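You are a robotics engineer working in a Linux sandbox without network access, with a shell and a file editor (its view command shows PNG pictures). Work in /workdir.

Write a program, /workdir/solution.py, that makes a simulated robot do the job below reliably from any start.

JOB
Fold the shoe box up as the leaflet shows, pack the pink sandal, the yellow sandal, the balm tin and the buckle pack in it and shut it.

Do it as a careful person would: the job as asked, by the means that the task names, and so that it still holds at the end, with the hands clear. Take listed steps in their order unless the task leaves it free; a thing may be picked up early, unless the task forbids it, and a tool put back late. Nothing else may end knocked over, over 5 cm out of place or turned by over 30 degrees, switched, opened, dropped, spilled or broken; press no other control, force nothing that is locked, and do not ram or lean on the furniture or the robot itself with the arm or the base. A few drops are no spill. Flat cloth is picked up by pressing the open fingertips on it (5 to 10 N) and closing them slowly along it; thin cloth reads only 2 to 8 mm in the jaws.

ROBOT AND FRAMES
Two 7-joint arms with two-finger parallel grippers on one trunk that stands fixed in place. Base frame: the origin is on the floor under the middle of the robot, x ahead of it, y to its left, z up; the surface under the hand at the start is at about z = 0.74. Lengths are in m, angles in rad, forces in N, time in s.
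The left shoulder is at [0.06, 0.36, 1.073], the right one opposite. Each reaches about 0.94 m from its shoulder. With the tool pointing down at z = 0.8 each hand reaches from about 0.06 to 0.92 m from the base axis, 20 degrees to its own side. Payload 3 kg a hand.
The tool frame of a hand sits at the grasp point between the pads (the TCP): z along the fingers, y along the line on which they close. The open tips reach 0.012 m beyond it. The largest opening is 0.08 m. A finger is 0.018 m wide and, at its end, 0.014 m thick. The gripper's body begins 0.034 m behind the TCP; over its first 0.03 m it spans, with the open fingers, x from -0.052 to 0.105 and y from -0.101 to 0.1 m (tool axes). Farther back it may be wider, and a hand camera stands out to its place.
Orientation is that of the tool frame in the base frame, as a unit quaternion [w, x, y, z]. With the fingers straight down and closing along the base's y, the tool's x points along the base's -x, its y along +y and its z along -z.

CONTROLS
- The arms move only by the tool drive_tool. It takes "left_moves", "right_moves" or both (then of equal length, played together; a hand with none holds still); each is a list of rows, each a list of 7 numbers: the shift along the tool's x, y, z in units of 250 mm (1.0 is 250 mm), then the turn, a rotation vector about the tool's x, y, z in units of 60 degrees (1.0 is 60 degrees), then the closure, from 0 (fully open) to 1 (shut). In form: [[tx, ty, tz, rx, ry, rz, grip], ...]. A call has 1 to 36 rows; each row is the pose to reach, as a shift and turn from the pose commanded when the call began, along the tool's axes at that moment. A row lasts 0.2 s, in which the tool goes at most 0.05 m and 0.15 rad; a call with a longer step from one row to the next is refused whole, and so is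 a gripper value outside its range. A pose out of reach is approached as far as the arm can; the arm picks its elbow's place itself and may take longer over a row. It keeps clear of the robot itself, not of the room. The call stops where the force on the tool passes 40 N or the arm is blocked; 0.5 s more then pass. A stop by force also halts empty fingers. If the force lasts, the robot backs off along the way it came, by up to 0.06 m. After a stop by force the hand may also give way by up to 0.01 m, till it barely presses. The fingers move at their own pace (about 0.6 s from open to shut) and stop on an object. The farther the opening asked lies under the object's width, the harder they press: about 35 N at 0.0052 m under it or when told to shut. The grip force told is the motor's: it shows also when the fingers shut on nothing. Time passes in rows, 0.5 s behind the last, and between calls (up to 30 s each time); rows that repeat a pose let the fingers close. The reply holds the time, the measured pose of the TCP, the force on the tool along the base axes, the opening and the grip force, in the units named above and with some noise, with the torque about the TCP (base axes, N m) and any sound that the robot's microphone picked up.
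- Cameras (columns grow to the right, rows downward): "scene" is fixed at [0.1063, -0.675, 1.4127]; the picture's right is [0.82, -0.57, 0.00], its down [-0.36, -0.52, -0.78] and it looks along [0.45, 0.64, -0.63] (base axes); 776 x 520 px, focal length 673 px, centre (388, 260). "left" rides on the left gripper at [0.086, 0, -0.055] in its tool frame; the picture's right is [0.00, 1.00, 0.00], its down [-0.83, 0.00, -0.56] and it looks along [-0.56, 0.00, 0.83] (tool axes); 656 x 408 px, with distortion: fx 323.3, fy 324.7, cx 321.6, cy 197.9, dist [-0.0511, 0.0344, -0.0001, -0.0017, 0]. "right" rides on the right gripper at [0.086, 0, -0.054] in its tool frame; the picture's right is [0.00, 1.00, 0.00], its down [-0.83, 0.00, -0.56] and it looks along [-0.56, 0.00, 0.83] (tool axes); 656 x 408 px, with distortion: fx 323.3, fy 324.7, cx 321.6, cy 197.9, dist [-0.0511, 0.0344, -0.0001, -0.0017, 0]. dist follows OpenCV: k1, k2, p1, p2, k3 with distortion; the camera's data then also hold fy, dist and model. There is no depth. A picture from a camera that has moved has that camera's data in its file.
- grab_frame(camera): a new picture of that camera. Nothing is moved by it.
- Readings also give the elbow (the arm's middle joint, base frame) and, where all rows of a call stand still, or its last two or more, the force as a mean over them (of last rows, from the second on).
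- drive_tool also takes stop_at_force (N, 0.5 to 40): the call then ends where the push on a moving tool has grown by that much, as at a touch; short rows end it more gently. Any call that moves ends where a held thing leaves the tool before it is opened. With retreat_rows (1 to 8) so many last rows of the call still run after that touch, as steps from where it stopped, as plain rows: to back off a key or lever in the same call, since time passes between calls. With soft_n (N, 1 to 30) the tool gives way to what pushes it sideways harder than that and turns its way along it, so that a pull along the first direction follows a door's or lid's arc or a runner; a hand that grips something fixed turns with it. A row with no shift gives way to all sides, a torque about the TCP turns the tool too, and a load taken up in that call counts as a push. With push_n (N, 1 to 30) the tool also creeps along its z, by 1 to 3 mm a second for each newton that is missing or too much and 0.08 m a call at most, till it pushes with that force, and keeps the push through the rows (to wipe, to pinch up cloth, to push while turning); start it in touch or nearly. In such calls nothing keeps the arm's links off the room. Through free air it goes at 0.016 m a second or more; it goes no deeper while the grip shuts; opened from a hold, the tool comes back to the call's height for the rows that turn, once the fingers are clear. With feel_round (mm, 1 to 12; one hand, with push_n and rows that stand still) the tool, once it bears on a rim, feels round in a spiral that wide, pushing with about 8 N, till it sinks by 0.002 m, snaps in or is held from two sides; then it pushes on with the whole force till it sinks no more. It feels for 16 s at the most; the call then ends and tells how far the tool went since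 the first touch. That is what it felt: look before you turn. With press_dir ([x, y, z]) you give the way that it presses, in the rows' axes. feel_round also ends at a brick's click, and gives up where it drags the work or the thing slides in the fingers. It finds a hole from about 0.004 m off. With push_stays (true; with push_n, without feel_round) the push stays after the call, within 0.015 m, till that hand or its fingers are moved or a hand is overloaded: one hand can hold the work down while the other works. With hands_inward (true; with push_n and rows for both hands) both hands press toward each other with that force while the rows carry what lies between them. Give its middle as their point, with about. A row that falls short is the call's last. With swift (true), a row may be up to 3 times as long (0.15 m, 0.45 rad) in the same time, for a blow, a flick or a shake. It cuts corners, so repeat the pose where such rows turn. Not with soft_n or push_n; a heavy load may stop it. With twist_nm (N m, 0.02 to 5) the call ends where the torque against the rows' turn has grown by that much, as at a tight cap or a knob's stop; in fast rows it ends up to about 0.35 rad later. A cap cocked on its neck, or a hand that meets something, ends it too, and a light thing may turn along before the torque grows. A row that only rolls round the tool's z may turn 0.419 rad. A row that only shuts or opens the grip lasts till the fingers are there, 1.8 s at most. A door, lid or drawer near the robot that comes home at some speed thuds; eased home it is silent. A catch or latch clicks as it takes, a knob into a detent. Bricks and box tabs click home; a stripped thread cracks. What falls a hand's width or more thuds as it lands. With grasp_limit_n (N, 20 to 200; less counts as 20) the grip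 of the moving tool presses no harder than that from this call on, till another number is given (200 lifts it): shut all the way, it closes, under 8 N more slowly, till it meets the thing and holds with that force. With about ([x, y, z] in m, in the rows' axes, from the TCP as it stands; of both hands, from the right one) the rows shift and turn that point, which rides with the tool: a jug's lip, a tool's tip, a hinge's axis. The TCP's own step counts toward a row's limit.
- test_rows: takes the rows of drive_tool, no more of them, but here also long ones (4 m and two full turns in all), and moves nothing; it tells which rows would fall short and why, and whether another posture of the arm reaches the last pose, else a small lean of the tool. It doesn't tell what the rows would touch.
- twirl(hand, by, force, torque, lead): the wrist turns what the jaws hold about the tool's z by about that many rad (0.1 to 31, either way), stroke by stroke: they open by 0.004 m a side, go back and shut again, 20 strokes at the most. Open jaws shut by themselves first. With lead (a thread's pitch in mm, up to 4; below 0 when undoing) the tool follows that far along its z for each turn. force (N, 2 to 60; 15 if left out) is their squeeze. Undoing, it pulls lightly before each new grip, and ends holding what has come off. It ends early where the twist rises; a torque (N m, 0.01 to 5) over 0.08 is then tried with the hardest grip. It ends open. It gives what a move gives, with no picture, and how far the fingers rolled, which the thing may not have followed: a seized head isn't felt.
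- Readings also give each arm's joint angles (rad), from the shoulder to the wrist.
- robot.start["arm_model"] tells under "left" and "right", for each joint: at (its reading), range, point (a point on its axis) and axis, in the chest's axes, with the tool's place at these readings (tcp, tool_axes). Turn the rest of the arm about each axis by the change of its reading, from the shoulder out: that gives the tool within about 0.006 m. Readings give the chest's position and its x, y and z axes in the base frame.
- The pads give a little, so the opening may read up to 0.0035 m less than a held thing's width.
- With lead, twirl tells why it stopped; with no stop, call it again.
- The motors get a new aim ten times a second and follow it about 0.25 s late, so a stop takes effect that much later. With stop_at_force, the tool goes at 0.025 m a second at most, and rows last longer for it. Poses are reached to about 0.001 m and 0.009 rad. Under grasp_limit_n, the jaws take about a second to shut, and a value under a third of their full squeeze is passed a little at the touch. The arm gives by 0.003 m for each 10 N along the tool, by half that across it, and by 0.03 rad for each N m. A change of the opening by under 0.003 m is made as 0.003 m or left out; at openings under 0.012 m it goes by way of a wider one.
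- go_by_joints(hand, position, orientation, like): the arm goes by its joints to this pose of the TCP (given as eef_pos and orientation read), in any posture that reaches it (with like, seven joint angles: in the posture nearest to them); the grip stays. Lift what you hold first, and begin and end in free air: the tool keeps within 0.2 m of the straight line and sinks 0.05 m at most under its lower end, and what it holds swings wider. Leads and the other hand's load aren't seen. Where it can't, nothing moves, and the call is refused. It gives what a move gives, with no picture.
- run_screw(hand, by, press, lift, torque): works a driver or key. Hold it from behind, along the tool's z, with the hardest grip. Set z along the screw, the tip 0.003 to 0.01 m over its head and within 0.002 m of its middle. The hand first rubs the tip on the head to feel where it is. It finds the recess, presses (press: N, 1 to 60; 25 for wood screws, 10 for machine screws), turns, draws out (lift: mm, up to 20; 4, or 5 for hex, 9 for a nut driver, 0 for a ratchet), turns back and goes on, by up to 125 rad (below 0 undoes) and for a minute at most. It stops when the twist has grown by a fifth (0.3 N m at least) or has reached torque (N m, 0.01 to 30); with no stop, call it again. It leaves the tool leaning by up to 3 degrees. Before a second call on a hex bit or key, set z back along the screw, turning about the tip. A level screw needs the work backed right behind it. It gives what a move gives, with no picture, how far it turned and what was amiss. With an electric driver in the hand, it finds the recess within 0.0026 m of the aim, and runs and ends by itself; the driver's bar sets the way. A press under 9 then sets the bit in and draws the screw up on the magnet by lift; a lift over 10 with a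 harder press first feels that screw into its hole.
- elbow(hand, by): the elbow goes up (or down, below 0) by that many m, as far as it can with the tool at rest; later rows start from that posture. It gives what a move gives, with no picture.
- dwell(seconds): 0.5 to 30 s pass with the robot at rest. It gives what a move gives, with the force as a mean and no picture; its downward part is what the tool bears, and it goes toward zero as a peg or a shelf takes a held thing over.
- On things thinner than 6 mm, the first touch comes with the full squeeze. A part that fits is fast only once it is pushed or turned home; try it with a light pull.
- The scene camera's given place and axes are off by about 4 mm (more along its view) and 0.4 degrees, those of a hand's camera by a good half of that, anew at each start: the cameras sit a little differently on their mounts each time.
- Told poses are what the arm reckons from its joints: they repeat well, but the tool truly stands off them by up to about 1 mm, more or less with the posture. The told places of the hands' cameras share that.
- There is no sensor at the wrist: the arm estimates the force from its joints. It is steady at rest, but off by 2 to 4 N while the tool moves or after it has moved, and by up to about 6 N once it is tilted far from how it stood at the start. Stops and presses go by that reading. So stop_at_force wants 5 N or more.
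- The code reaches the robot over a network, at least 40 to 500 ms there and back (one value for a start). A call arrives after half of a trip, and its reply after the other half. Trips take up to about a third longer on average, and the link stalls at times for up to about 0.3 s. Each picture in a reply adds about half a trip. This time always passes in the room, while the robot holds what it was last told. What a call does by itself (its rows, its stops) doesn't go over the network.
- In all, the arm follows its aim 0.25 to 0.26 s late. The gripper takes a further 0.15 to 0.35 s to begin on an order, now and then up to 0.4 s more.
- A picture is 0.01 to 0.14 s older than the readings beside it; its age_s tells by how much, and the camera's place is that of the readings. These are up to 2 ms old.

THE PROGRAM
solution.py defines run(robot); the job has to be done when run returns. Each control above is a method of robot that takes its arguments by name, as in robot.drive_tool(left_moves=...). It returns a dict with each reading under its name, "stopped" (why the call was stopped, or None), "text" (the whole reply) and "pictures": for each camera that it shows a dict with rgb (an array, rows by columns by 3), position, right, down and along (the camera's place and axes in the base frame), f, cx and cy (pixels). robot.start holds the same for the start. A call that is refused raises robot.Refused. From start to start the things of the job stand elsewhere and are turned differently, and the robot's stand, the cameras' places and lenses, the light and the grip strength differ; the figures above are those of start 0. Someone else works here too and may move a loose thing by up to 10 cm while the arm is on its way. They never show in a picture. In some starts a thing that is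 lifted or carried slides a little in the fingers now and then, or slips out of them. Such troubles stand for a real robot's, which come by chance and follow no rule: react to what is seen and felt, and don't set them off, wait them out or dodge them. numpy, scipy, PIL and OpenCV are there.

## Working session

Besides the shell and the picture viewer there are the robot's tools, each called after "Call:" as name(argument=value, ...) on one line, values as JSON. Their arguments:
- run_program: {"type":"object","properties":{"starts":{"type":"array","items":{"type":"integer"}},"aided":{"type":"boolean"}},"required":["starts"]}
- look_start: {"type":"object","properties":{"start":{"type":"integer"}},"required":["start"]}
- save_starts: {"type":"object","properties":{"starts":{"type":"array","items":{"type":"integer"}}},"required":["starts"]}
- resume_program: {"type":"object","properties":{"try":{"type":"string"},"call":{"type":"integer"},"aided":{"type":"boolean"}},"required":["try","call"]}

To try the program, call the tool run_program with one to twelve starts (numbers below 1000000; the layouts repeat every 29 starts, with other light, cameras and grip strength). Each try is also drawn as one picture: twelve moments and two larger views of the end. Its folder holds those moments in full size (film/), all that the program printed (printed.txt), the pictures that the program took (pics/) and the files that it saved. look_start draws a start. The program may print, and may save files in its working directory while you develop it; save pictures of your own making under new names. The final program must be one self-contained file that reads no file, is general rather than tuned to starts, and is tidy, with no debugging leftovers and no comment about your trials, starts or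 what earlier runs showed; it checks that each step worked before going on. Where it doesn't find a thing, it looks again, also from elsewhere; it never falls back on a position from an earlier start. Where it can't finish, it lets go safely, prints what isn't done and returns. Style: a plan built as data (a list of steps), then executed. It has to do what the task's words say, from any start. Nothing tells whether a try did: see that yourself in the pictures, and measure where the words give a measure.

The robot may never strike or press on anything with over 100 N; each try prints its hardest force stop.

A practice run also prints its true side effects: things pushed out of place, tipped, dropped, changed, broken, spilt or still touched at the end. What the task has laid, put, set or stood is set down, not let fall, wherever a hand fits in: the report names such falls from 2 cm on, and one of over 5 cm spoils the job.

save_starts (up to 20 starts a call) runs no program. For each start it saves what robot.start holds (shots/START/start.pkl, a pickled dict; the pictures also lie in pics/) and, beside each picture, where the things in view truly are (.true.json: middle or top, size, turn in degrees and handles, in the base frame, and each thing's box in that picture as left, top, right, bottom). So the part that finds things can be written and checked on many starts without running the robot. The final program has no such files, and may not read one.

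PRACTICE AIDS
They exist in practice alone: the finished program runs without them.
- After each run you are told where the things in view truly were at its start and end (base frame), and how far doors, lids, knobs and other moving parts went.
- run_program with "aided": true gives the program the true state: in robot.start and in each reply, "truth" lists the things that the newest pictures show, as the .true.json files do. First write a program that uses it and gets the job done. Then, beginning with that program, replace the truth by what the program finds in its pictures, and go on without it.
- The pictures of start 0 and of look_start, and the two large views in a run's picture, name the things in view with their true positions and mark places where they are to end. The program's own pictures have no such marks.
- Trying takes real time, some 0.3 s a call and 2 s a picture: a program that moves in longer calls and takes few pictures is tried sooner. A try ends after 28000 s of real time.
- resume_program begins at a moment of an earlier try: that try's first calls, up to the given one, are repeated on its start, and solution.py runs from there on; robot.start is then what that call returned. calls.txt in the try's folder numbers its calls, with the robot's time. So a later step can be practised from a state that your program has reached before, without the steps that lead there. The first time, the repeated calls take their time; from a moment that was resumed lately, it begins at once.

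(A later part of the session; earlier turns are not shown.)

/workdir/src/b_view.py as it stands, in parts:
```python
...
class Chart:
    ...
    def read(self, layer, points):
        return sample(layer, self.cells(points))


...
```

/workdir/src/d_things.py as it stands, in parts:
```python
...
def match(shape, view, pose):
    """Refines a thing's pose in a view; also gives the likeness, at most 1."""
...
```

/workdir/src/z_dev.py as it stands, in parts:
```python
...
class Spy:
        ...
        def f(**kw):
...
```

```bash
cd /workdir && cat > tmp/seg.sh <<'EOF'
#!/bin/bash
# seg.sh RUN from to : log lines of calls from..to
awk -v a=$2 -v b=$3 '/^[0-9]+ /{n=$1} n>=a && n<=b && !/^#    !/ && !/ pic /' /workdir/runs/$1*/log.txt | cut -c1-${4:-170}
EOF
chmod +x tmp/seg.sh; tmp/seg.sh 074_start15 25 80
```

```text
#    25 look8 d[0.2 1.2] 0.1 err [-0.6 -0.9] 0.1
# 3 @25 43s prise up the near side
26 45s spread_elbow:718 | l [0.2 158.9 150.3] F[0.3 -0.7 -0.3] g80.0 | r [-1. -281.5 300.5] F[-0.1 -0.5 -0.8] g80.0
27 48s spread_elbow:718 | l [0.2 158.9 150.4] F[0.6 -0.6 -0.4] g80.0 | r [97.5 -435.4 340. ] F[0.3 0.1 -0.7] g80.0
28 54s spread_elbow:719 | l [0.1 158.9 150.3] F[0.3 -1.3 -0.1] g80.0 | r [97.5 -435.5 340.4] F[-0.1 0.6 -0.5] g80.0
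29 57s hold:837 | l [0.2 160.3 150.2] F[-0.6 -1.6 0.1] g80.0 | r [0.1 -48.4 108. ] F[-0.7 -1.2 -1. ] g70.1
#    30 look10 d[-0.2 -0.5] -0.0 err [-0.8 -1.3] 0.0
31 60s hold:844 | l [0.2 160.7 150.2] F[-0.5 -1.4 -1.4] g80.0 | r [0.1 -48.2 17.3] F[-1.5 -3.6 8.2] g69.8
32 61s hold:845 | l [0. 160.6 150.4] F[-0.4 -1.1 -1.4] g80.0 | r [0.3 -47.8 17.1] F[-4. -8.9 21.2] g69.8
33 63s lift_edge:1022 | l [-123.7 58. 84.3] F[0.6 -0.5 -0.1] g80.0 | r [0.7 -47.3 17. ] F[-2.7 -6.9 20.4] g69.8
34 66s lift_edge:1023 | l [-123.4 58.1 14.1] F[0.2 0.8 11.2] g80.0 | r [0.8 -47.1 17. ] F[-2.5 -6.8 20.4] g69.8
35 69s lift_edge:1026 | l [-113.2 58.2 14.1] F[-13.9 -0.2 10.4] g80.0 | r [1.8 -46.9 17.2] F[-0. -5.5 21. ] g70.1
36 71s lift_edge:1029 | l [-102.2 58.5 34.6] F[0.1 -1.4 -1.1] g80.0 | r [2.9 -47.1 17. ] F[2. -5.2 20.5] g69.1
37 72s lift_edge:1031 | l [-124.2 58.2 18.4] F[-0.2 -1.2 -1.4] g80.0 | r [2.8 -47. 17. ] F[1.6 -4.9 20.4] g69.1
38 74s prise:1043 | l [-124.3 58.1 109.5] F[1.1 -2. -1.9] g80.0 | r [2.8 -46.9 17. ] F[1.6 -4.5 20.4] g69.1
39 76s prise:1043 | l [-0.1 160.6 150.6] F[-0.4 -0.8 -1.5] g80.0 | r [2.7 -46.9 17. ] F[0.6 -4.9 21.4] g69.1
#    40 look11 d[5.3 1.1] -1.4 err [-0.5 -0.6] -0.4 ns=1(0)
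41 78s prise:1044 | l [-123.5 57.6 85.4] F[-0.4 -2.9 0.2] g80.0 | r [-1.5 -47.9 17. ] F[1.1 -4. 20.9] g69.1
42 82s prise:1053 | l [-120.6 58.3 84.1] F[0.7 -0.2 0.1] g80.0 | r [-0.8 -47.8 17. ] F[1.5 -4.5 22.4] g69.4
43 83s prise:1055 | l [-119.9 58. 109.7] F[0.9 -2.5 -0.5] g80.0 | r [-0.8 -47.7 17. ] F[1.2 -4. 21.9] g69.4
44 85s prise:1055 | l [-0.8 160.2 150.1] F[-1. -2. -1.] g80.0 | r [-0.8 -47.6 17.2] F[0.9 -4.4 22.5] g69.4
#    45 look12 d[ 1.8 -0.2] -0.9 err [ 0.3 -0.9] -0.3 ns=1(0)
46 87s let_go:850 | l [-4.7 160.2 149.7] F[-1.7 -1.9 -1.9] g80.0 | r [-4.3 -47.4 99.7] F[-0.3 -0.2 -1.5] g70.1
# >> prise up the near side: the near side stays flat
47 88s withdraw:862 | l [-4.8 160.2 149.8] F[-1.1 -1.7 -1.6] g80.0 | r [-5.4 -47.5 110.2] F[0.5 -0.1 -1.7] g70.1
48 90s withdraw:864 | l [0.2 160. 149.4] F[-0.5 -1.1 0.2] g80.0 | r [-1.5 -279.9 151.3] F[-0.5 -0.5 0.3] g78.1
49 92s hold:837 | l [0. 160.4 149.5] F[-0.3 -0.3 0.4] g80.0 | r [1. -48.1 109.7] F[-0.9 -1.2 -1. ] g70.1
#    50 look13 d[-0.8 -0.4] 0.0 err [-0.5 -1.3] -0.2
51 95s hold:844 | l [0.9 160.3 149.7] F[-1. -1.6 0.5] g80.0 | r [1.1 -47.8 17.4] F[-2.4 -2.4 9.7] g69.8
52 96s hold:845 | l [0.8 160.1 149.8] F[-1. -1.5 0.2] g80.0 | r [1.3 -47.5 17.3] F[-4. -7.1 20.3] g69.8
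53 98s lift_edge:1022 | l [-123.6 57.8 83.8] F[-1.5 -0.4 0.7] g80.0 | r [1.3 -47.3 17.2] F[-1.7 -4.7 21.5] g69.8
54 101s lift_edge:1023 | l [-123.5 58. 14.1] F[1.1 -0.1 13.2] g80.0 | r [1.4 -47.2 17.2] F[-1.3 -4.2 21.3] g69.8
55 104s lift_edge:1026 | l [-113.7 58.5 13.9] F[-15.9 2.4 10.8] g80.0 | r [2.2 -47.3 17.2] F[0.4 -3.6 20.2] g70.1
56 106s lift_edge:1029 | l [-101.5 58. 34.9] F[-1. -0.7 -1.5] g80.0 | r [4.7 -47.3 17.2] F[3.3 -5.3 23.2] g69.8
57 108s lift_edge:1031 | l [-123.7 58.1 18.5] F[0.1 -0.1 -1.5] g80.0 | r [4.6 -47.1 17.2] F[3.6 -4.1 22.2] g69.8
58 109s prise:1043 | l [-124.3 58.7 110.1] F[0.2 -0.8 0. ] g80.0 | r [4.4 -47. 17.2] F[1.5 -6. 22.6] g69.8
59 111s prise:1043 | l [-0.5 159.8 150. ] F[0.7 0.4 -1.1] g80.0 | r [4.3 -46.9 17.2] F[1.6 -3.5 23.4] g69.8
#    60 look14 d[4.6 0.8] -1.1 err [ 0.1 -0.9] -0.3 ns=1(0)
61 113s prise:1044 | l [-123.4 58.4 84.3] F[-0.9 -2. -0.1] g80.0 | r [0.5 -47.6 17.2] F[1.5 -3.3 20.6] g69.8
62 118s prise:1053 | l [-120.6 58. 84.5] F[0.2 -1.7 -1.1] g80.0 | r [1.3 -47.5 17.2] F[4.5 -1.3 21.2] g69.8
63 119s prise:1055 | l [-119.9 58.1 110.2] F[0.3 -0.9 -1.6] g80.0 | r [0.7 -47.7 17.2] F[3.3 -3.6 21.9] g69.8
64 120s prise:1055 | l [-0.2 160.2 149.5] F[-0.7 -0.4 -0.7] g80.0 | r [0.6 -47.6 17.2] F[2.2 -2.9 22.1] g69.8
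#    65 look15 d[0.7 0.1] -0.5 err [-0.2 -1. ] 0.2 ns=1(0)
66 122s let_go:850 | l [-2. 159.9 149.4] F[-0.4 -1.1 -1. ] g80.0 | r [-3.1 -47.2 99.5] F[-0.9 -1.9 -0.9] g70.1
# >> prise up the near side: the near side stays flat
67 123s withdraw:862 | l [-2.1 160.1 149.5] F[0.1 -1.5 -0.5] g80.0 | r [-3.1 -47.3 109.9] F[-1.1 -2. -1.7] g70.1
68 125s withdraw:864 | l [-0. 160.1 149.7] F[-0.9 -0.6 -0.2] g80.0 | r [-0.6 -279.7 150.9] F[0.1 0.7 -1. ] g78.1
69 128s locate:1352 | l [-0. 160.1 149.7] F[-0.2 -2.2 -1.3] g80.0 | r [-70.3 -411.3 201.5] F[-0.7 0.9 -0.6] g78.1
71 132s pick:1369 | l [0. 160.2 149.7] F[0.6 -0.9 -0.3] g80.0 | r [-68.7 -412.2 119.9] F[-0.5 -1.6 1.2] g78.1
73 134s pick:1377 | l [-0.2 160.4 149.8] F[-0.9 -1.9 -0.5] g80.0 | r [-71.4 -410.7 55.4] F[-0.3 -0.5 -0.2] g67.8
74 136s pick:1378 | l [-0.1 160.2 149.7] F[0.1 -1. -1.1] g80.0 | r [-71.3 -410.9 20.2] F[-0.9 -0.9 -0.9] g67.8
75 138s pick:1379 | l [-0.1 160.2 149.7] F[0.3 -1.2 -1.2] g80.0 | r [-71.4 -411.3 20. ] F[-0.7 -1.2 -0.5] g37.4
76 143s set_down:1399 | l [-0.1 160.2 149.7] F[0.4 -1.3 -0.9] g80.0 | r [-83.7 -425. 38.5] F[1. 0.6 -0.5] g36.5
77 145s set_down:1400 | l [-0.1 160.2 149.7] F[0.4 -1.9 -0.7] g80.0 | r [-83.6 -425.1 19.7] F[0.3 0.5 0.8] g36.5
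78 149s set_down:1403 | l [0.1 160.1 149.6] F[-0.1 -0.4 -0.5] g80.0 | r [-83.2 -425. 109.7] F[-0.7 0.3 -1.4] g46.4
79 152s locate:1352 | l [-0.1 160.2 149.7] F[-0.8 -0.7 -0.5] g80.0 | r [-82.8 -424.8 200.2] F[0.1 -0.8 -2.1] g80.0
```

```bash
cd /workdir && for r in 074_start13 074_start27 074_start2/ ; do echo $r; grep -E "lift_edge|bear_on|look.* (ns|fs)=" runs/$r*/log.txt | head -16 | cut -c1-150; done 2>&1 | head -60
```

```text
074_start13
56 100s lift_edge:1022 | l [-124. 57.4 83.4] F[-1.1 -1.5 0.4] g79.6 | r [1.1 -46.5 16.7] F[-1.9 -6.1 19.3] g71.1
57 103s lift_edge:1023 | l [-122.1 58.3 14.2] F[0.2 -0.2 6.2] g79.6 | r [1.2 -46.3 16.7] F[-1.7 -6.3 20.9] g71.1
58 106s lift_edge:1026 | l [-112.5 59.5 13.8] F[-14.1 0.7 10.5] g79.9 | r [2.6 -46. 16.8] F[2.2 -7.1 21.2] g71.1
59 108s lift_edge:1029 | l [-106. 60.7 31.7] F[-10.3 4.8 -0.2] g79.9 | r [4.7 -45.9 16.8] F[7.5 -4.2 20.1] g71.1
60 110s lift_edge:1031 | l [-123.1 58.6 18. ] F[0.6 0.7 -1.2] g79.6 | r [4.6 -45.9 16.8] F[6.7 -4.6 21. ] g71.1
#    63 look17 d[5.7 1.5] -1.0 err [ 0.6 -0.8] 0.0 ns=5(4)
#    68 look18 d[ 1.2 -0.3] -0.6 err [ 0.8 -1.1] -0.5 ns=23(20)
75 133s lift_edge:1022 | l [123.2 57. 84.5] F[-1.2 -2.2 -0.6] g79.6 | r [0.4 -47.1 16.8] F[-3.4 -4.9 20.6] g70.7
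76 135s lift_edge:1023 | l [122.8 58.5 14.1] F[-3. -0.1 6.7] g79.2 | r [0.5 -47. 16.8] F[-2.8 -4.8 20.6] g70.7
77 139s lift_edge:1026 | l [112.2 61.5 14.3] F[13.6 1.2 1.7] g79.9 | r [-1.2 -46.2 16.7] F[-5.5 -3.6 22.3] g70.7
78 140s lift_edge:1029 | l [105.6 62. 36.5] F[12.2 4.2 1.6] g79.9 | r [-1.9 -46.1 16.7] F[-6.7 -3.8 22.2] g70.7
79 143s lift_edge:1031 | l [123.6 58.2 17.1] F[-0.8 -1.9 0.6] g79.6 | r [-0.9 -45.5 16.8] F[-4.1 -1.5 21.8] g70.4
#    82 look20 d[-1.5  2.1] 1.0 err [ 0.4 -0.8] -0.3 fs=8(7)
#    87 look21 d[0.3 0.3] 0.1 err [ 0.7 -0.5] -0.2 fs=24(23)
#    100 look23 d[-0.2  1.1] 0.3 err [ 0.3 -0.3] 0.0 fs=88 ffe=-17 fbe=-16(-16)
#    112 look25 d[4.7 0.5] -0.7 err [ 0.7 -0.7] 0.3 ns=92 nfe=-29 nbe=-30(-29)
074_start27
45 89s lift_edge:1022 | l [-123.2 57.4 84. ] F[0.1 0.6 -0.1] g79.6 | r [1.5 -46.7 16.6] F[-5.9 -6.3 21.4] g68.8
46 92s lift_edge:1023 | l [-123.2 58. 14.1] F[-1.5 2.2 5.4] g79.6 | r [1.6 -46.5 16.6] F[-5.7 -6.3 21.2] g68.8
47 96s lift_edge:1026 | l [-113. 58.4 13.9] F[-15.6 2.6 8.8] g79.9 | r [2.4 -46.2 16.7] F[-2.1 -4.1 20.9] g68.9
48 97s lift_edge:1029 | l [-105.9 60.1 32.5] F[-9.5 5.3 -1.3] g79.9 | r [4.6 -46.4 16.7] F[3.7 -3.1 21.1] g68.8
49 99s lift_edge:1031 | l [-124.2 58.2 17.8] F[-1. 1.4 -0.5] g79.6 | r [4.6 -46.4 16.7] F[3.3 -2.7 21. ] g68.8
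#    52 look14 d[4.5 1.9] -0.9 err [-0.7 -0.2] 0.1 ns=4(4)
#    57 look15 d[ 0.8 -0. ] -0.4 err [ 0.1 -0.2] -0.3 ns=21(20)
64 123s lift_edge:1022 | l [122.5 58. 83.5] F[0.2 0.4 -0.1] g79.6 | r [1.6 -46.1 16.8] F[-5.7 -5.7 20.8] g68.9
65 126s lift_edge:1023 | l [122.6 58.1 14. ] F[-3.1 0.8 3.6] g79.0 | r [1.7 -45.9 16.8] F[-4.6 -5.1 20.5] g68.9
66 129s lift_edge:1026 | l [113.5 62. 14.7] F[14.8 3.2 -0.1] g79.9 | r [0.2 -44.6 16.7] F[-10.9 -6.2 20.8] g68.8
67 131s lift_edge:1029 | l [106.3 62.7 37.5] F[12.7 5.7 0.9] g79.9 | r [-0.3 -44.3 16.7] F[-11.3 -5.8 20.4] g68.6
68 133s lift_edge:1031 | l [123.5 58.1 17.7] F[-0.7 0.6 -0.2] g79.6 | r [0.4 -44.2 16.7] F[-5.8 -2.3 21.4] g68.6
#    71 look17 d[-0.2  3. ] 1.2 err [ 0.5 -0.7] -0.1 fs=6(7)
#    76 look18 d[0.3 0.8] 0.0 err [-0.1  0.1] -0.0 fs=22(23)
#    89 look20 d[0.4 0.6] 0.2 err [-0.2 -0.1] 0.1 fs=90 ffe=-19 fbe=-15(-19)
#    101 look22 d[3.6 0.8] -0.4 err [ 0.2 -0.4] 0.6 ns=93 nfe=-30 nbe=-30(-30)
074_start2/
grep: runs/074_start2/*/log.txt: No such file or directory
```

```bash
cd /workdir && cat > tmp/strokes.py <<'EOF'
import sys, glob, re, numpy as np
np.set_printoptions(suppress=True, precision=1, floatmode='fixed')
def parse(l):
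    m = re.match(r'(\d+) \d+s (\w+):(\d+) \| l \[(.*?)\] F\[(.*?)\] g(\S+) \| r \[(.*?)\] F\[(.*?)\] g(\S+)', l)
    if m: f = lambda s: np.array(s.split(), float); return dict(n=int(m[1]), fn=m[2], line=int(m[3]), l=(f(m[4]), f(m[5]), float(m[6])), r=(f(m[7]), f(m[8]), float(m[9])))
for d in sorted(glob.glob(f'/workdir/runs/{sys.argv[1]}*')):
    L = open(d + '/log.txt').read().splitlines(); title = ''; seq = []
    for l in L:
        if re.match(r'# \d+ @', l): title = l.split('s ', 1)[1].replace('prise up the ', '').replace('stand the ', '')
        p = parse(l)
        if p and p['fn'] in ('lift_edge', 'bear_on_edge'): seq.append(p)
        elif 'look' in l and l.startswith('#') and len(seq) >= 4:
            w, h = ('r', 'l') if 'wing' in title or 'flap' in title else ('l', 'r'); ax = 1 if 'front' in title or 'flap' in title else 0
            seq = [p for p in seq if p[w][0][2] < 60]
            t, ld, up = seq[0], seq[-3], seq[-2]; s = np.sign(t[w][0][ax])
            print(f"{d.split('start')[1]:>3} {title[:10]:10} @{t['n']:3} touch z{t[w][0][2]:.1f} Fz{t[w][1][2]:5.1f} | n{len(seq) - 3} in {s * (t[w][0][ax] - ld[w][0][ax]):4.1f} z{ld[w][0][2]:.1f} F{s * ld[w][1][ax]:5.1f} Fz{ld[w][1][2]:5.1f} hold {s * (t[h][0][ax] - ld[h][0][ax]):.1f} {s * (t[h][1][ax] - ld[h][1][ax]):4.1f}N | up F{s * up[w][1][ax]:5.1f} hold {s * (t[h][0][ax] - up[h][0][ax]):.1f} {s * (t[h][1][ax] - up[h][1][ax]):4.1f}N |", l.split(' d')[1].replace('  ', ' ')[:70]); seq = []
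        elif l.startswith('# >>'): seq = []
EOF
python tmp/strokes.py 074
```

```text
  0 near side  @ 58 touch z14.2 Fz  8.8 | n1 in 10.0 z13.6 F 15.7 Fz  9.0 hold 1.2  3.2N | up F  1.4 hold 2.8  5.8N | [4.5 2.2] -1.2 err [0.5 0.2] -0.1 ns=0(0)
  0 near side  @ 93 touch z14.4 Fz  6.6 | n1 in 10.1 z13.9 F 15.9 Fz  6.0 hold 1.5  5.4N | up F  9.9 hold 2.9  8.2N | [4.1 1.8] -1.2 err [ 0.2 -0.1] -0.2 ns=10(9)
  0 far side   @126 touch z13.8 Fz  3.8 | n1 in  9.9 z13.7 F 14.0 Fz  0.8 hold 1.4  2.7N | up F -0.6 hold 2.2  3.9N | [-2.7 1.9] 1.0 err [-0.2 0.2] 0.1 fs=5(5)
  0 front wall @262 touch z14.2 Fz  7.5 | n1 in  5.0 z14.2 F 17.5 Fz  7.8 hold 0.0  0.8N | up F 14.0 hold 1.3  4.4N | [0.6 0.8] 0.2 err [-0.2 -0.5] -0.1 fw=2(1)
 10 near side  @ 69 touch z14.3 Fz  8.2 | n1 in  9.7 z13.7 F 14.8 Fz  8.6 hold 1.4  4.7N | up F -0.2 hold 2.8  6.5N | [5.8 1.3] -1.5 err [-0.7 -0.4] 0.3 ns=0(0)
 10 near side  @ 89 touch z14.0 Fz  6.7 | n1 in 11.1 z13.7 F 12.7 Fz  8.1 hold 1.9  5.0N | up F  6.4 hold 2.9  7.1N | [5.3 1.7] -1.1 err [ 0.2 -0.8] 0.4 ns=8(8)
 10 far side   @108 touch z13.9 Fz  3.8 | n1 in 10.6 z14.2 F 12.2 Fz -1.9 hold 1.9  4.5N | up F 11.6 hold 2.4  6.9N | [-2.6 2.4] 1.4 err [ 0.2 -0.6] 0.2 fs=5(6)
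 10 front wall @226 touch z14.2 Fz  3.4 | n1 in  5.6 z13.9 F 14.8 Fz  1.9 hold 0.8  3.2N | up F 13.6 hold 1.5  4.7N | [2.3 0.5] -0.1 err [-0.6 -0.5] -0.1 fw=1(1)
 13 near side  @ 57 touch z14.2 Fz  6.2 | n1 in  9.6 z13.8 F 14.1 Fz 10.5 hold 1.4  3.9N | up F 10.3 hold 3.5  9.2N | [5.7 1.5] -1.0 err [ 0.6 -0.8] 0.0 ns=5(4)
 13 far side   @ 76 touch z14.1 Fz  6.7 | n1 in 10.6 z14.3 F 13.6 Fz  1.7 hold 1.7  2.7N | up F 12.2 hold 2.4  3.9N | [-1.5 2.1] 1.0 err [ 0.4 -0.8] -0.3 fs=8(7)
 13 front wall @194 touch z13.8 Fz  6.3 | n1 in  5.2 z13.8 F 16.6 Fz  4.5 hold 0.7  2.0N | up F 11.8 hold 1.6  3.9N | [ 2.8 -0.1] 0.1 err [ 0.9 -0.7] -0.6 fw=2(1)
 15 near side  @ 34 touch z14.1 Fz 11.2 | n1 in 10.2 z14.1 F 13.9 Fz 10.4 hold 1.0  2.5N | up F -0.1 hold 2.1  4.5N | [5.3 1.1] -1.4 err [-0.5 -0.6] -0.4 ns=1(0)
 15 near side  @ 54 touch z14.1 Fz 13.2 | n1 in  9.8 z13.9 F 15.9 Fz 10.8 hold 0.8  1.7N | up F  1.0 hold 3.3  4.6N | [4.6 0.8] -1.1 err [ 0.1 -0.9] -0.3 ns=1(0)
 15 near side  @116 touch z14.2 Fz 14.2 | n1 in  9.8 z14.0 F 15.9 Fz  9.5 hold 1.5  4.0N | up F  0.8 hold 3.5  7.7N | [5.9 0.2] -1.4 err [-0.1 -1.5] -0.3 ns=2(0)
  2 near side  @ 59 touch z14.5 Fz  7.1 | n1 in 10.7 z14.0 F 14.0 Fz 11.2 hold 1.4  4.5N | up F -0.2 hold 3.1  6.6N | [5.6 2. ] -1.0 err [ 0.6 -1.5] 0.1 ns=4(3)
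  2 far side   @ 78 touch z14.2 Fz  6.8 | n1 in 10.6 z14.0 F 12.7 Fz  0.7 hold 1.3  4.6N | up F 11.5 hold 1.8  5.7N | [-2.2 2.3] 1.0 err [ 0.3 -1.4] -0.4 fs=7(7)
  2 front wall @196 touch z14.0 Fz  8.3 | n1 in  5.9 z14.0 F 16.9 Fz  6.7 hold 0.1  0.2N | up F 16.1 hold 1.6  3.3N | [ 1.3 -0.1] 0.1 err [ 0. -1.5] -0.4 fw=2(1)
  2 near wing  @241 touch z14.3 Fz  8.7 | n1 in 10.2 z14.3 F 12.7 Fz  8.3 hold 0.9  4.0N | up F -0.4 hold 3.1  4.2N | [ 2.2 -1.6] 0.8 err [ 0.3 -1.1] 0.4 nw=0(0)
  2 near wing  @261 touch z14.4 Fz  7.5 | n1 in 10.7 z14.3 F 11.4 Fz  6.5 hold 1.4  1.5N | up F -0.7 hold 3.3  5.1N | [ 1.7 -1.5] 0.8 err [-0.6 -1.8] 0.2 nw=3(2)
  2 far wing   @292 touch z14.7 Fz  7.2 | n1 in  9.9 z15.2 F 16.0 Fz -0.1 hold 1.7  4.8N | up F 14.5 hold 2.5  6.4N | [ 1.2 -2.9] -1.0 err [ 0.1 -1.7] -0.4 fw=7(7)
  2 flap       @322 touch z14.8 Fz  6.7 | n1 in  9.3 z14.5 F 12.0 Fz  2.2 hold 3.4  9.3N | up F 14.7 hold 6.2 15.2N | [ 0.1 -2.2] 0.1 err [-0.6 -1.7] 0.3 fla=3(3)
  2 flap       @343 touch z14.7 Fz  7.5 | n1 in 10.3 z14.7 F 11.6 Fz  4.9 hold 4.1  7.2N | up F 11.8 hold 5.4  9.8N | [-0.4 -1.8] -0.0 err [-0.1 -1.7] 0.3 fla=11(12)
 21 near side  @ 78 touch z13.9 Fz  8.6 | n1 in 10.6 z13.7 F 15.5 Fz 16.7 hold 1.4  3.3N | up F 11.3 hold 3.3  5.4N | [3.9 0.4] -1.1 err [-0.6 0.1] 0.0 ns=3(4)
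 21 far side   @119 touch z14.1 Fz  3.9 | n1 in 10.3 z14.0 F 12.8 Fz  1.2 hold 1.5  3.0N | up F 13.2 hold 3.0  4.1N | [-3.  1.7] 1.0 err [-0.1 0.2] -0.4 fs=6(6)
 21 front wall @258 touch z13.8 Fz  9.8 | n1 in  6.4 z14.0 F 15.1 Fz  8.3 hold -0.1  0.4N | up F 13.7 hold 1.2  4.0N | [ 0.8 -0.6] 0.2 err [-0.2 -0.6] 0.4 fw=1(1)
 27 near side  @ 46 touch z14.1 Fz  5.4 | n1 in 10.2 z13.9 F 15.6 Fz  8.8 hold 0.8  3.6N | up F  9.5 hold 3.0  9.4N | [4.5 1.9] -0.9 err [-0.7 -0.2] 0.1 ns=4(4)
 27 far side   @ 65 touch z14.0 Fz  3.6 | n1 in  9.1 z14.7 F 14.8 Fz -0.1 hold 1.5  6.3N | up F 12.7 hold 2.0  6.7N | [-0.2 3. ] 1.2 err [ 0.5 -0.7] -0.1 fs=6(7)
 27 front wall @183 touch z14.1 Fz  3.7 | n1 in  4.7 z14.0 F 15.6 Fz  3.6 hold 0.3  0.5N | up F 13.7 hold 1.2  2.1N | [3. 1.2] -0.0 err [-0.1 -1. ] 0.6 fw=2(1)
  5 near side  @ 67 touch z14.3 Fz  7.5 | n1 in 10.0 z14.0 F 13.0 Fz  6.9 hold 1.4  3.4N | up F  0.4 hold 2.9  7.0N | [4.6 2. ] -1.1 err [-0.2 -1.3] -0.3 ns=0(0)
  5 near side  @ 87 touch z14.3 Fz  8.6 | n1 in 10.5 z14.0 F 12.2 Fz  6.7 hold 1.8  4.3N | up F  0.8 hold 2.8  7.4N | [4.5 1.6] -1.0 err [ 0.3 -1.4] 0.2 ns=0(0)
  5 near side  @107 touch z14.0 Fz  7.9 | n1 in 11.1 z14.1 F 11.4 Fz  6.4 hold 1.9  3.9N | up F  0.1 hold 2.7  5.4N | [4.5 1.4] -1.0 err [-0.3 -0.8] 0.1 ns=1(0)
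  5 near side  @141 touch z13.9 Fz  8.7 | n1 in 10.6 z14.2 F 12.6 Fz  9.3 hold 0.6  1.6N | up F  4.8 hold 1.4  3.9N | [2.5 2.5] -0.5 err [-0.2 -0.9] 0.3 ns=13(13)
  5 far side   @160 touch z14.0 Fz  7.1 | n1 in 10.6 z14.1 F 13.5 Fz  0.3 hold 1.6  3.6N | up F  0.2 hold 2.2  3.3N | [-3.2 2.3] 1.4 err [ 0.1 -1.1] -0.5 fs=4(4)
  5 front wall @333 touch z14.2 Fz  7.4 | n1 in  6.1 z14.0 F 18.8 Fz  5.6 hold 1.1  2.7N | up F 15.0 hold 2.6  5.4N | [1.8 0. ] 0.2 err [ 0.1 -1.1] -0.0 fw=2(1)
  5 near wing  @378 touch z13.9 Fz  9.0 | n1 in 11.4 z14.1 F 12.1 Fz  7.5 hold 1.3  3.7N | up F  0.7 hold 3.2  6.7N | [ 1.7 -0.4] 1.1 err [-0.5 -0.9] 0.3 nw=2(0)
  5 near wing  @398 touch z14.0 Fz  8.1 | n1 in 11.3 z14.0 F 14.5 Fz 11.2 hold 1.1  2.2N | up F  8.9 hold 3.3  6.0N | [ 1.7 -1.1] 0.7 err [-1. -0.9] 0.2 nw=8(6)
```

```bash
cd /workdir && tmp/seg.sh 074_start13 186 222; echo; tmp/seg.sh 074_start27 189 206
```

```text
186 383s right_sides:1107 | l [-0.4 159.9 150. ] F[0.7 -0.6 -0.3] g79.6 | r [0.5 -193.8 15.9] F[-0.4 -2.5 21.5] g70.0
#    187 look36 d[ 2.4 -0.3] -0.4 err [ 0.7 -0.4] -0.7 ns=92
# 12 @187 383s stand the front wall up
188 385s hold:837 | l [-3.6 160. 149.3] F[1.1 -0.9 0.1] g79.6 | r [-2.9 -193.7 99.8] F[0.7 0.2 0.6] g70.0
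189 388s hold:837 | l [0.4 159.6 149.8] F[0.6 0.2 0.5] g79.6 | r [1. -61.5 111.2] F[-0.3 -1. 0.3] g0.0
#    190 look37 d[-0.6 -0.2] -0.0 err [ 1.1 -0.5] 0.3
191 391s hold:844 | l [0.7 159.8 150. ] F[0.4 0.5 0. ] g79.6 | r [-0.1 -61.7 18.1] F[-1.8 -2.2 10.2] g0.0
192 393s hold:845 | l [0.5 159.7 150.2] F[0.5 0.7 -0.2] g79.6 | r [0.6 -60.7 16.5] F[-2.9 -5.5 21.9] g0.0
193 397s lift_edge:1022 | l [-0.1 151.1 84.1] F[-0.8 0.2 2.2] g79.6 | r [0.9 -60.3 16.6] F[-3.1 -5.2 21.1] g0.0
194 399s lift_edge:1023 | l [0.1 151.2 13.8] F[-2.1 0.3 6.3] g79.6 | r [1.5 -60.1 16.8] F[-2.2 -4.1 20.8] g0.0
195 402s lift_edge:1026 | l [1. 146. 13.8] F[-0.4 16.6 4.5] g79.9 | r [1.9 -60.8 16.6] F[-1.5 -6.1 21.8] g0.0
196 404s lift_edge:1029 | l [0.5 139.9 41.7] F[-0.4 11.8 2.7] g79.9 | r [2.4 -61.7 16.7] F[-0.5 -8. 21.8] g0.0
197 406s lift_edge:1031 | l [-0.4 151.5 21.5] F[0. -1. 0.6] g79.6 | r [2.5 -61.7 16.9] F[0.8 -7.6 20. ] g0.0
198 407s raise_front:1116 | l [-0.6 152.3 109.6] F[-0.1 0.6 -0.4] g79.6 | r [2.6 -61.5 16.8] F[1.3 -7. 20.3] g0.0
199 410s raise_front:1116 | l [-0.3 159.5 149.9] F[-0.8 -0.8 0.4] g79.6 | r [2.6 -61.2 16.7] F[1.2 -6.1 20.7] g0.0
#    200 look38 d[ 2.8 -0.1] 0.1 err [ 0.9 -0.7] -0.6 fw=2(1)
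201 415s raise_front:1117 | l [0.3 150.8 84.3] F[-0.2 -0.5 0.5] g79.6 | r [-0.2 -60.8 16.8] F[0.7 -5.5 20.4] g0.0
202 422s raise_front:1118 | l [0.1 59. 129.1] F[0.1 1.8 3.1] g79.9 | r [-0.2 -60.8 16.6] F[1.8 -4.3 21.5] g0.0
203 424s raise_front:1119 | l [0.3 152.1 134.6] F[-0.7 -0.3 0.5] g79.6 | r [-0.3 -60.6 16.8] F[1.7 -3.8 21.5] g0.0
204 428s raise_front:1120 | l [-0.1 159.7 150.2] F[-1.3 -0. -0.2] g79.6 | r [-0.3 -60.4 16.8] F[2.1 -3.7 21.3] g0.0
#    205 look39 d[0.1 0.1] 0.0 err [ 1.  -1.6] -0.5 fw=40(38) ns=86(86)
# 13 @205 428s roll the inner wall in
206 430s hold:837 | l [0.3 159.6 149.8] F[-0.8 -0. -0.2] g79.6 | r [-3.7 -59.9 99.4] F[0.4 -0.3 0. ] g0.0
207 433s hold:837 | l [0.2 159.7 150. ] F[-0.7 0.5 0.9] g79.6 | r [0.3 -195.5 109.8] F[1.8 -0.2 2.1] g69.7
#    208 look40 d[-1.7  0.2] 0.0 err [ 0.3 -1.4] -0.5
209 436s hold:844 | l [1.8 159.5 150. ] F[-1.1 0.6 0.5] g79.6 | r [0.7 -194.7 16.3] F[0.3 -1.6 6. ] g70.0
210 438s hold:845 | l [1.5 159.5 150.3] F[-1.1 0.5 0.4] g79.6 | r [0.8 -194.5 16. ] F[-3.9 -6.4 21.4] g70.0
211 442s roll_front:1139 | l [-0.2 210.7 102.1] F[-0.3 -0.8 0.4] g39.8 | r [0.9 -194.4 16. ] F[-4.5 -6.8 22.5] g70.0
212 445s roll_front:1140 | l [-0.5 116.6 105.3] F[1.4 1. 1.6] g39.4 | r [1. -194.3 16. ] F[-3.2 -5.7 21.1] g70.0
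213 452s roll_front:1141 | l [0.6 68.8 48.2] F[0.9 -0.1 4.8] g39.8 | r [1. -194.3 16. ] F[-2.7 -5.5 21. ] g70.0
214 454s roll_front:1142 | l [1.2 65. 22.7] F[1.6 2.2 4.9] g41.1 | r [1. -194.3 16. ] F[-3. -6.1 21.2] g70.0
# 14 @214 454s press its tabs into the slots
215 456s lock_tabs:1155 | l [0.4 75. 20.9] F[2.1 -1.4 -0.1] g24.5 | r [1.5 -192.9 15.8] F[-0.7 -4.9 21.1] g69.7
   ! stopped in row 3 (left hand): the held thing left the tool; the commanded pose is now the measured one
# >> press its tabs into the slots: stopped in row 3 (left hand): the held thing left the tool; the commanded pose is now the measured one
216 457s withdraw:862 | l [-1.9 68.9 103.9] F[-0.1 -15.9 -9.4] g26.5 | r [0.9 -186.7 15.9] F[1.4 7.4 22.1] g69.7
217 459s withdraw:862 | l [1.1 75.9 108.1] F[0.7 -1.3 0.5] g24.8 | r [0.8 -193.6 97.8] F[0.8 -0.7 -0.2] g69.7
218 459s withdraw:864 | l [0.9 76.1 115.1] F[-0.3 -0.8 -1.4] g24.8 | r [0.7 -193.3 109.8] F[0.6 -0.2 -1.7] g69.7
219 464s withdraw:864 | l [0. 159.8 149.9] F[1. 0.4 -0.1] g79.9 | r [-0.3 -280.3 149.6] F[1.6 0. -0.6] g79.9
220 465s hold:837 | l [0. 159.9 150. ] F[0.4 0.2 0.4] g79.9 | r [-0.7 -194.8 110.2] F[2.5 -3.1 0.8] g69.7
#    221 look41 d[-18.   45.1] -22.9 err [ 4.9 16. ] -0.4 fw=72(51) wt=90(37) iw=45(58) fs=93
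222 469s hold:844 | l [-28. 112.7 150. ] F[1.4 0.3 0.1] g79.9 | r [-0.7 -195. 16.4] F[2.1 -1. 5.8] g70.0

#    189 look35 d[3.  1.2] -0.0 err [-0.1 -1. ] 0.6 fw=2(1)
190 413s raise_front:1117 | l [0.9 151. 84. ] F[-1.4 0.5 -1.3] g79.9 | r [-0.2 -61.1 16.3] F[-6.3 -5.8 22.5] g0.0
191 420s raise_front:1118 | l [-0.7 60. 129.5] F[-2.9 2.2 -0.8] g79.9 | r [-0.2 -61. 16.4] F[-4.6 -4.7 21.5] g0.0
192 423s raise_front:1119 | l [-1.1 152.8 133.9] F[0. 0.1 0.1] g79.9 | r [-0.1 -60.8 16.4] F[-3.8 -5.1 20.7] g0.0
193 427s raise_front:1120 | l [-0.4 160.3 149.7] F[-1. 1.8 -1.7] g79.9 | r [-0. -60.5 16.3] F[-3.5 -4.9 21.3] g0.0
#    194 look36 d[-0.3  1.3] 0.1 err [-0.4 -0.7] 0.7 fw=39(38) fs=84(85) ns=87(86)
# 13 @194 427s roll the inner wall in
195 429s hold:837 | l [0.5 159. 149.3] F[-1. 1.6 -2. ] g79.9 | r [-3.8 -61.2 97.9] F[-1.3 -1.6 -0.4] g0.0
196 433s hold:837 | l [-0.1 160.7 150. ] F[-1.3 1.4 -2. ] g79.9 | r [1.2 -195.3 110. ] F[-1.4 -1.2 -0.7] g70.0
#    197 look37 d[-2.5  0.3] -0.0 err [-0.9 -0.5] 0.7
198 436s hold:844 | l [2.3 160.3 150.1] F[-1.5 1.5 -1.1] g79.9 | r [0.2 -194.6 16. ] F[-2.6 -0.2 2.7] g70.0
199 438s hold:845 | l [1.9 160. 150.6] F[-1.5 1.5 -1.2] g79.9 | r [0.2 -194.4 15.7] F[-8.2 -5.9 20.8] g70.0
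200 442s roll_front:1139 | l [-1.4 210.9 102.3] F[-0.4 0.3 -0.7] g39.4 | r [0.3 -194.4 15.7] F[-8.2 -5.8 20.4] g70.0
201 445s roll_front:1140 | l [0.1 118.2 105.1] F[-1. 3.6 -1.2] g39.2 | r [0.4 -194.3 15.7] F[-7.9 -5.2 20.6] g70.0
202 451s roll_front:1141 | l [0.4 68.7 48.4] F[0.8 0.6 4.1] g39.6 | r [0.4 -194.2 15.6] F[-8.5 -5.9 21.9] g70.0
203 454s roll_front:1142 | l [1. 64.7 21.7] F[-1.9 -0.2 3.2] g40.3 | r [0.5 -194.1 15.6] F[-8.9 -5.7 22.3] g70.0
# 14 @203 454s press its tabs into the slots
204 455s lock_tabs:1155 | l [1.3 68.5 20.5] F[-1.8 3.1 -0.7] g33.3 | r [1.4 -193.9 17.8] F[-2.6 -0.5 3.8] g69.8
   ! stopped in row 3 (left hand): the force on the tool passed its limit at 40 N (the readings are from after the stop); the commanded pose is now the measured one
# >> press its tabs into the slots: stopped in row 3 (left hand): the force on the tool passed its limit at 40 N (the readings are from after the stop); the commanded pos
205 457s withdraw:861 | l [1.3 68.5 21.4] F[-0.4 -1.7 0.7] g45.4 | r [0.6 -193.2 16.3] F[-1.7 0.3 1.2] g70.0
206 459s withdraw:862 | l [0.6 66.6 107.5] F[-0. -4.9 -4. ] g48.2 | r [1. -191.1 19.3] F[-1.7 4.4 7.2] g70.0
```

```bash
cd /workdir && awk '/^# 11 @/,/^# 16 @/' runs/074_start2/log.txt | grep -v -E "pic |^#    !|hold:|lift_edge|swing|spread|elbow|joint" | cut -c1-150; for s in 0 10 13 21 27 5; do echo $s $(awk '/^11 @/,/^12 @/' runs/074_start$s/notes.txt | grep -o -E "[fn]s=[0-9()]*") $(awk '/^7 @/,/^9 @/' runs/074_start$s/notes.txt | grep -o -E "[fn]fe=[0-9()]*") $(awk '/^12 @/,/^14 @/' runs/074_start$s/notes.txt | grep -o -E " (fw|wt|iw)=[0-9()]*"); done
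```

```text
# 11 @166 352s set the sides upright
   ! left hand out of reach, approached as far as the arm can: row 1
#    173 look34 d[0.1 0.6] 0.0 err [ 0.3 -0.8] -0.5 fbe=91
180 383s right_sides:1107 | l [89.8 0.2 109.6] F[0.5 1.1 -0.9] g78.6 | r [-0.4 -194.1 15.9] F[-3.1 -4.5 21.3] g69.9
181 385s right_sides:1107 | l [-0.3 159.6 149.9] F[-1.3 -0.9 0.2] g78.6 | r [-0.4 -194.1 15.9] F[-3.8 -4.5 22.5] g69.9
#    182 look35 d[-1.3  1.2] 0.3 err [ 0.1 -0.6] -0.2 fs=90
187 394s right_sides:1107 | l [-88.4 0.4 109.9] F[0.5 0. 0.5] g78.6 | r [1. -194.9 15.8] F[0.7 -3.6 20.1] g69.9
188 396s right_sides:1107 | l [0.3 160.9 151.5] F[-0.3 0.7 0.4] g78.6 | r [1. -194.9 15.8] F[0.3 -4.3 21.3] g69.9
#    189 look36 d[1.9 0.1] -0.3 err [-0.1 -1.5] -0.5 ns=92
# 12 @189 396s stand the front wall up
#    192 look37 d[-0.2  0. ] -0.0 err [ 0.7 -1.4] -0.5
200 422s raise_front:1116 | l [-0.3 152.3 109.8] F[-0.3 0.5 -0.6] g78.6 | r [1.4 -61.3 16.8] F[-0.3 -6.9 21.7] g0.0
201 426s raise_front:1116 | l [0. 159.8 149.8] F[0.3 0.2 -0.5] g78.6 | r [1.4 -60.9 16.8] F[0.5 -5.7 21.2] g0.0
#    202 look38 d[ 1.3 -0.1] 0.1 err [ 0.  -1.5] -0.4 fw=2(1)
203 430s raise_front:1117 | l [-0.9 151.9 83.8] F[-0.8 1.1 -0.8] g78.6 | r [0.3 -60.1 16.6] F[-0.6 -8. 22.6] g0.0
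204 438s raise_front:1118 | l [0.3 59.1 128.9] F[-1. 4.6 -0.5] g78.9 | r [0.5 -59.7 16.6] F[-0.4 -5. 21.7] g0.0
205 440s raise_front:1119 | l [0.6 152.9 134.6] F[-0.8 -0.4 -2.1] g78.6 | r [0.5 -59.6 16.7] F[2. -2.9 21. ] g0.0
206 444s raise_front:1120 | l [0.1 159.6 149.8] F[-0.9 -0.6 -1.4] g78.6 | r [0.5 -59.3 16.9] F[1.8 -2.8 21.6] g0.0
#    207 look39 d[-0.2  1. ] 0.1 err [-0.2 -1.5] -0.3 fw=41(38) fs=86(87) ns=87(86)
# 13 @207 444s roll the inner wall in
#    210 look40 d[-1.6 -0. ] -0.1 err [ 0.2 -1.6] -0.4
213 458s roll_front:1139 | l [-0.5 211.3 101.8] F[0.4 -0.5 0.4] g39.6 | r [-0.2 -193.9 15.9] F[-5.2 -5.8 23. ] g69.6
214 461s roll_front:1140 | l [-0.1 117.3 105. ] F[-0.8 2.9 1.6] g39.3 | r [-0.1 -193.9 15.9] F[-4.4 -5.5 22.2] g69.6
215 467s roll_front:1141 | l [0.7 68.8 47.7] F[1.8 0.4 5.1] g39.9 | r [-0.1 -193.9 15.9] F[-4.4 -5.7 22.2] g69.6
216 470s roll_front:1142 | l [0.3 64.4 21.3] F[0.6 2.4 4.7] g40.8 | r [-0.1 -193.8 15.9] F[-4.3 -5.7 22.2] g69.6
# 14 @216 470s press its tabs into the slots
217 471s lock_tabs:1155 | l [0.5 71.8 20. ] F[1.8 -2.6 -0.5] g26.1 | r [-0.1 -193.8 15.9] F[-4.3 -5.9 22.6] g69.6
218 473s lock_tabs:1155 | l [0.3 79.8 20.4] F[-2.8 16.1 11.1] g9.9 | r [0.1 -193.4 15.9] F[-3. -6.5 28.2] g69.6
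219 474s lock_tabs:1159 | l [0.3 80.3 20.4] F[-2.2 1.3 3.4] g9.3 | r [0.2 -193.4 15.9] F[-1.9 -2.9 21.4] g69.6
220 475s lock_tabs:1159 | l [0.3 80.6 20.3] F[-1.7 -1. 2.7] g10.2 | r [0.2 -193.4 15.9] F[-1.6 -2.4 21.8] g69.6
221 476s lock_tabs:1159 | l [0.3 80.8 20.4] F[0.2 -1.2 -1.8] g11.4 | r [0.2 -193.4 15.8] F[-2.1 -3.1 22.2] g69.9
222 478s lock_tabs:1159 | l [0.3 81. 20.3] F[-0.4 -0.9 -0.6] g12.6 | r [0.2 -193.4 15.9] F[-1.6 -2.5 21.9] g69.9
223 479s lock_tabs:1159 | l [0.4 80.6 19.8] F[-1.2 6.6 -0.4] g10.5 | r [0.2 -193.4 15.8] F[-2. -2.6 21.4] g69.9
224 480s lock_tabs:1159 | l [0.4 79.9 19.6] F[-1.3 7. 0.5] g9.3 | r [0.2 -193.4 15.9] F[-1. -1.7 21. ] g69.9
   ! heard: click, click
225 482s lock_tabs:1162 | l [-0.1 78.1 74.5] F[1.4 -1.9 0.3] g30.3 | r [0.2 -193.4 15.8] F[-1.7 -2.8 21.6] g69.9
226 484s lock_tabs:1164 | l [0.5 74.2 65.7] F[-0.6 1. -0.4] g0.0 | r [0.2 -193.4 15.9] F[-2.3 -2.6 22.5] g69.9
227 486s lock_tabs:1165 | l [0.5 73.1 63.6] F[-3.4 1.3 19.5] g0.0 | r [0.2 -193.4 15.9] F[-1. -2. 21.1] g69.9
228 488s lock_tabs:1167 | l [0.8 73.8 102. ] F[-0.1 0.1 -0.7] g0.0 | r [0.2 -193.4 15.9] F[-1.7 -2.4 22.2] g69.9
229 491s lock_tabs:1167 | l [-0.4 159.5 149.8] F[-0.9 0.6 -0.4] g80.1 | r [0.2 -193.4 15.9] F[-1.4 -2.3 21.8] g69.9
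#    230 look41 d[ 0.2 -1.2] 0.0 err [-0.6 -2.7] -0.4 fw=87(89)
# 15 @230 491s make room for the right arm
# 16 @230 491s prise up the near wing
0 fs=91 ns=92 nfe=79 ffe=81 fw=2(1) fw=39(38)
10 fs=89 ns=93 nfe=81 ffe=81 fw=1(1) fw=39(38) wt=0(28) iw=0(29)
13 fs=89 ns=92 nfe=82 ffe=83 fw=2(1) fw=40(38)
21 fs=93 ns=93 nfe=80 ffe=79 fw=1(1) fw=40(38)
27 fs=90 ns=93 nfe=82 ffe=80 fw=2(1) fw=39(38)
5 fs=91 ns=92 nfe=82 ffe=83 fw=2(1) fw=41(38)
```

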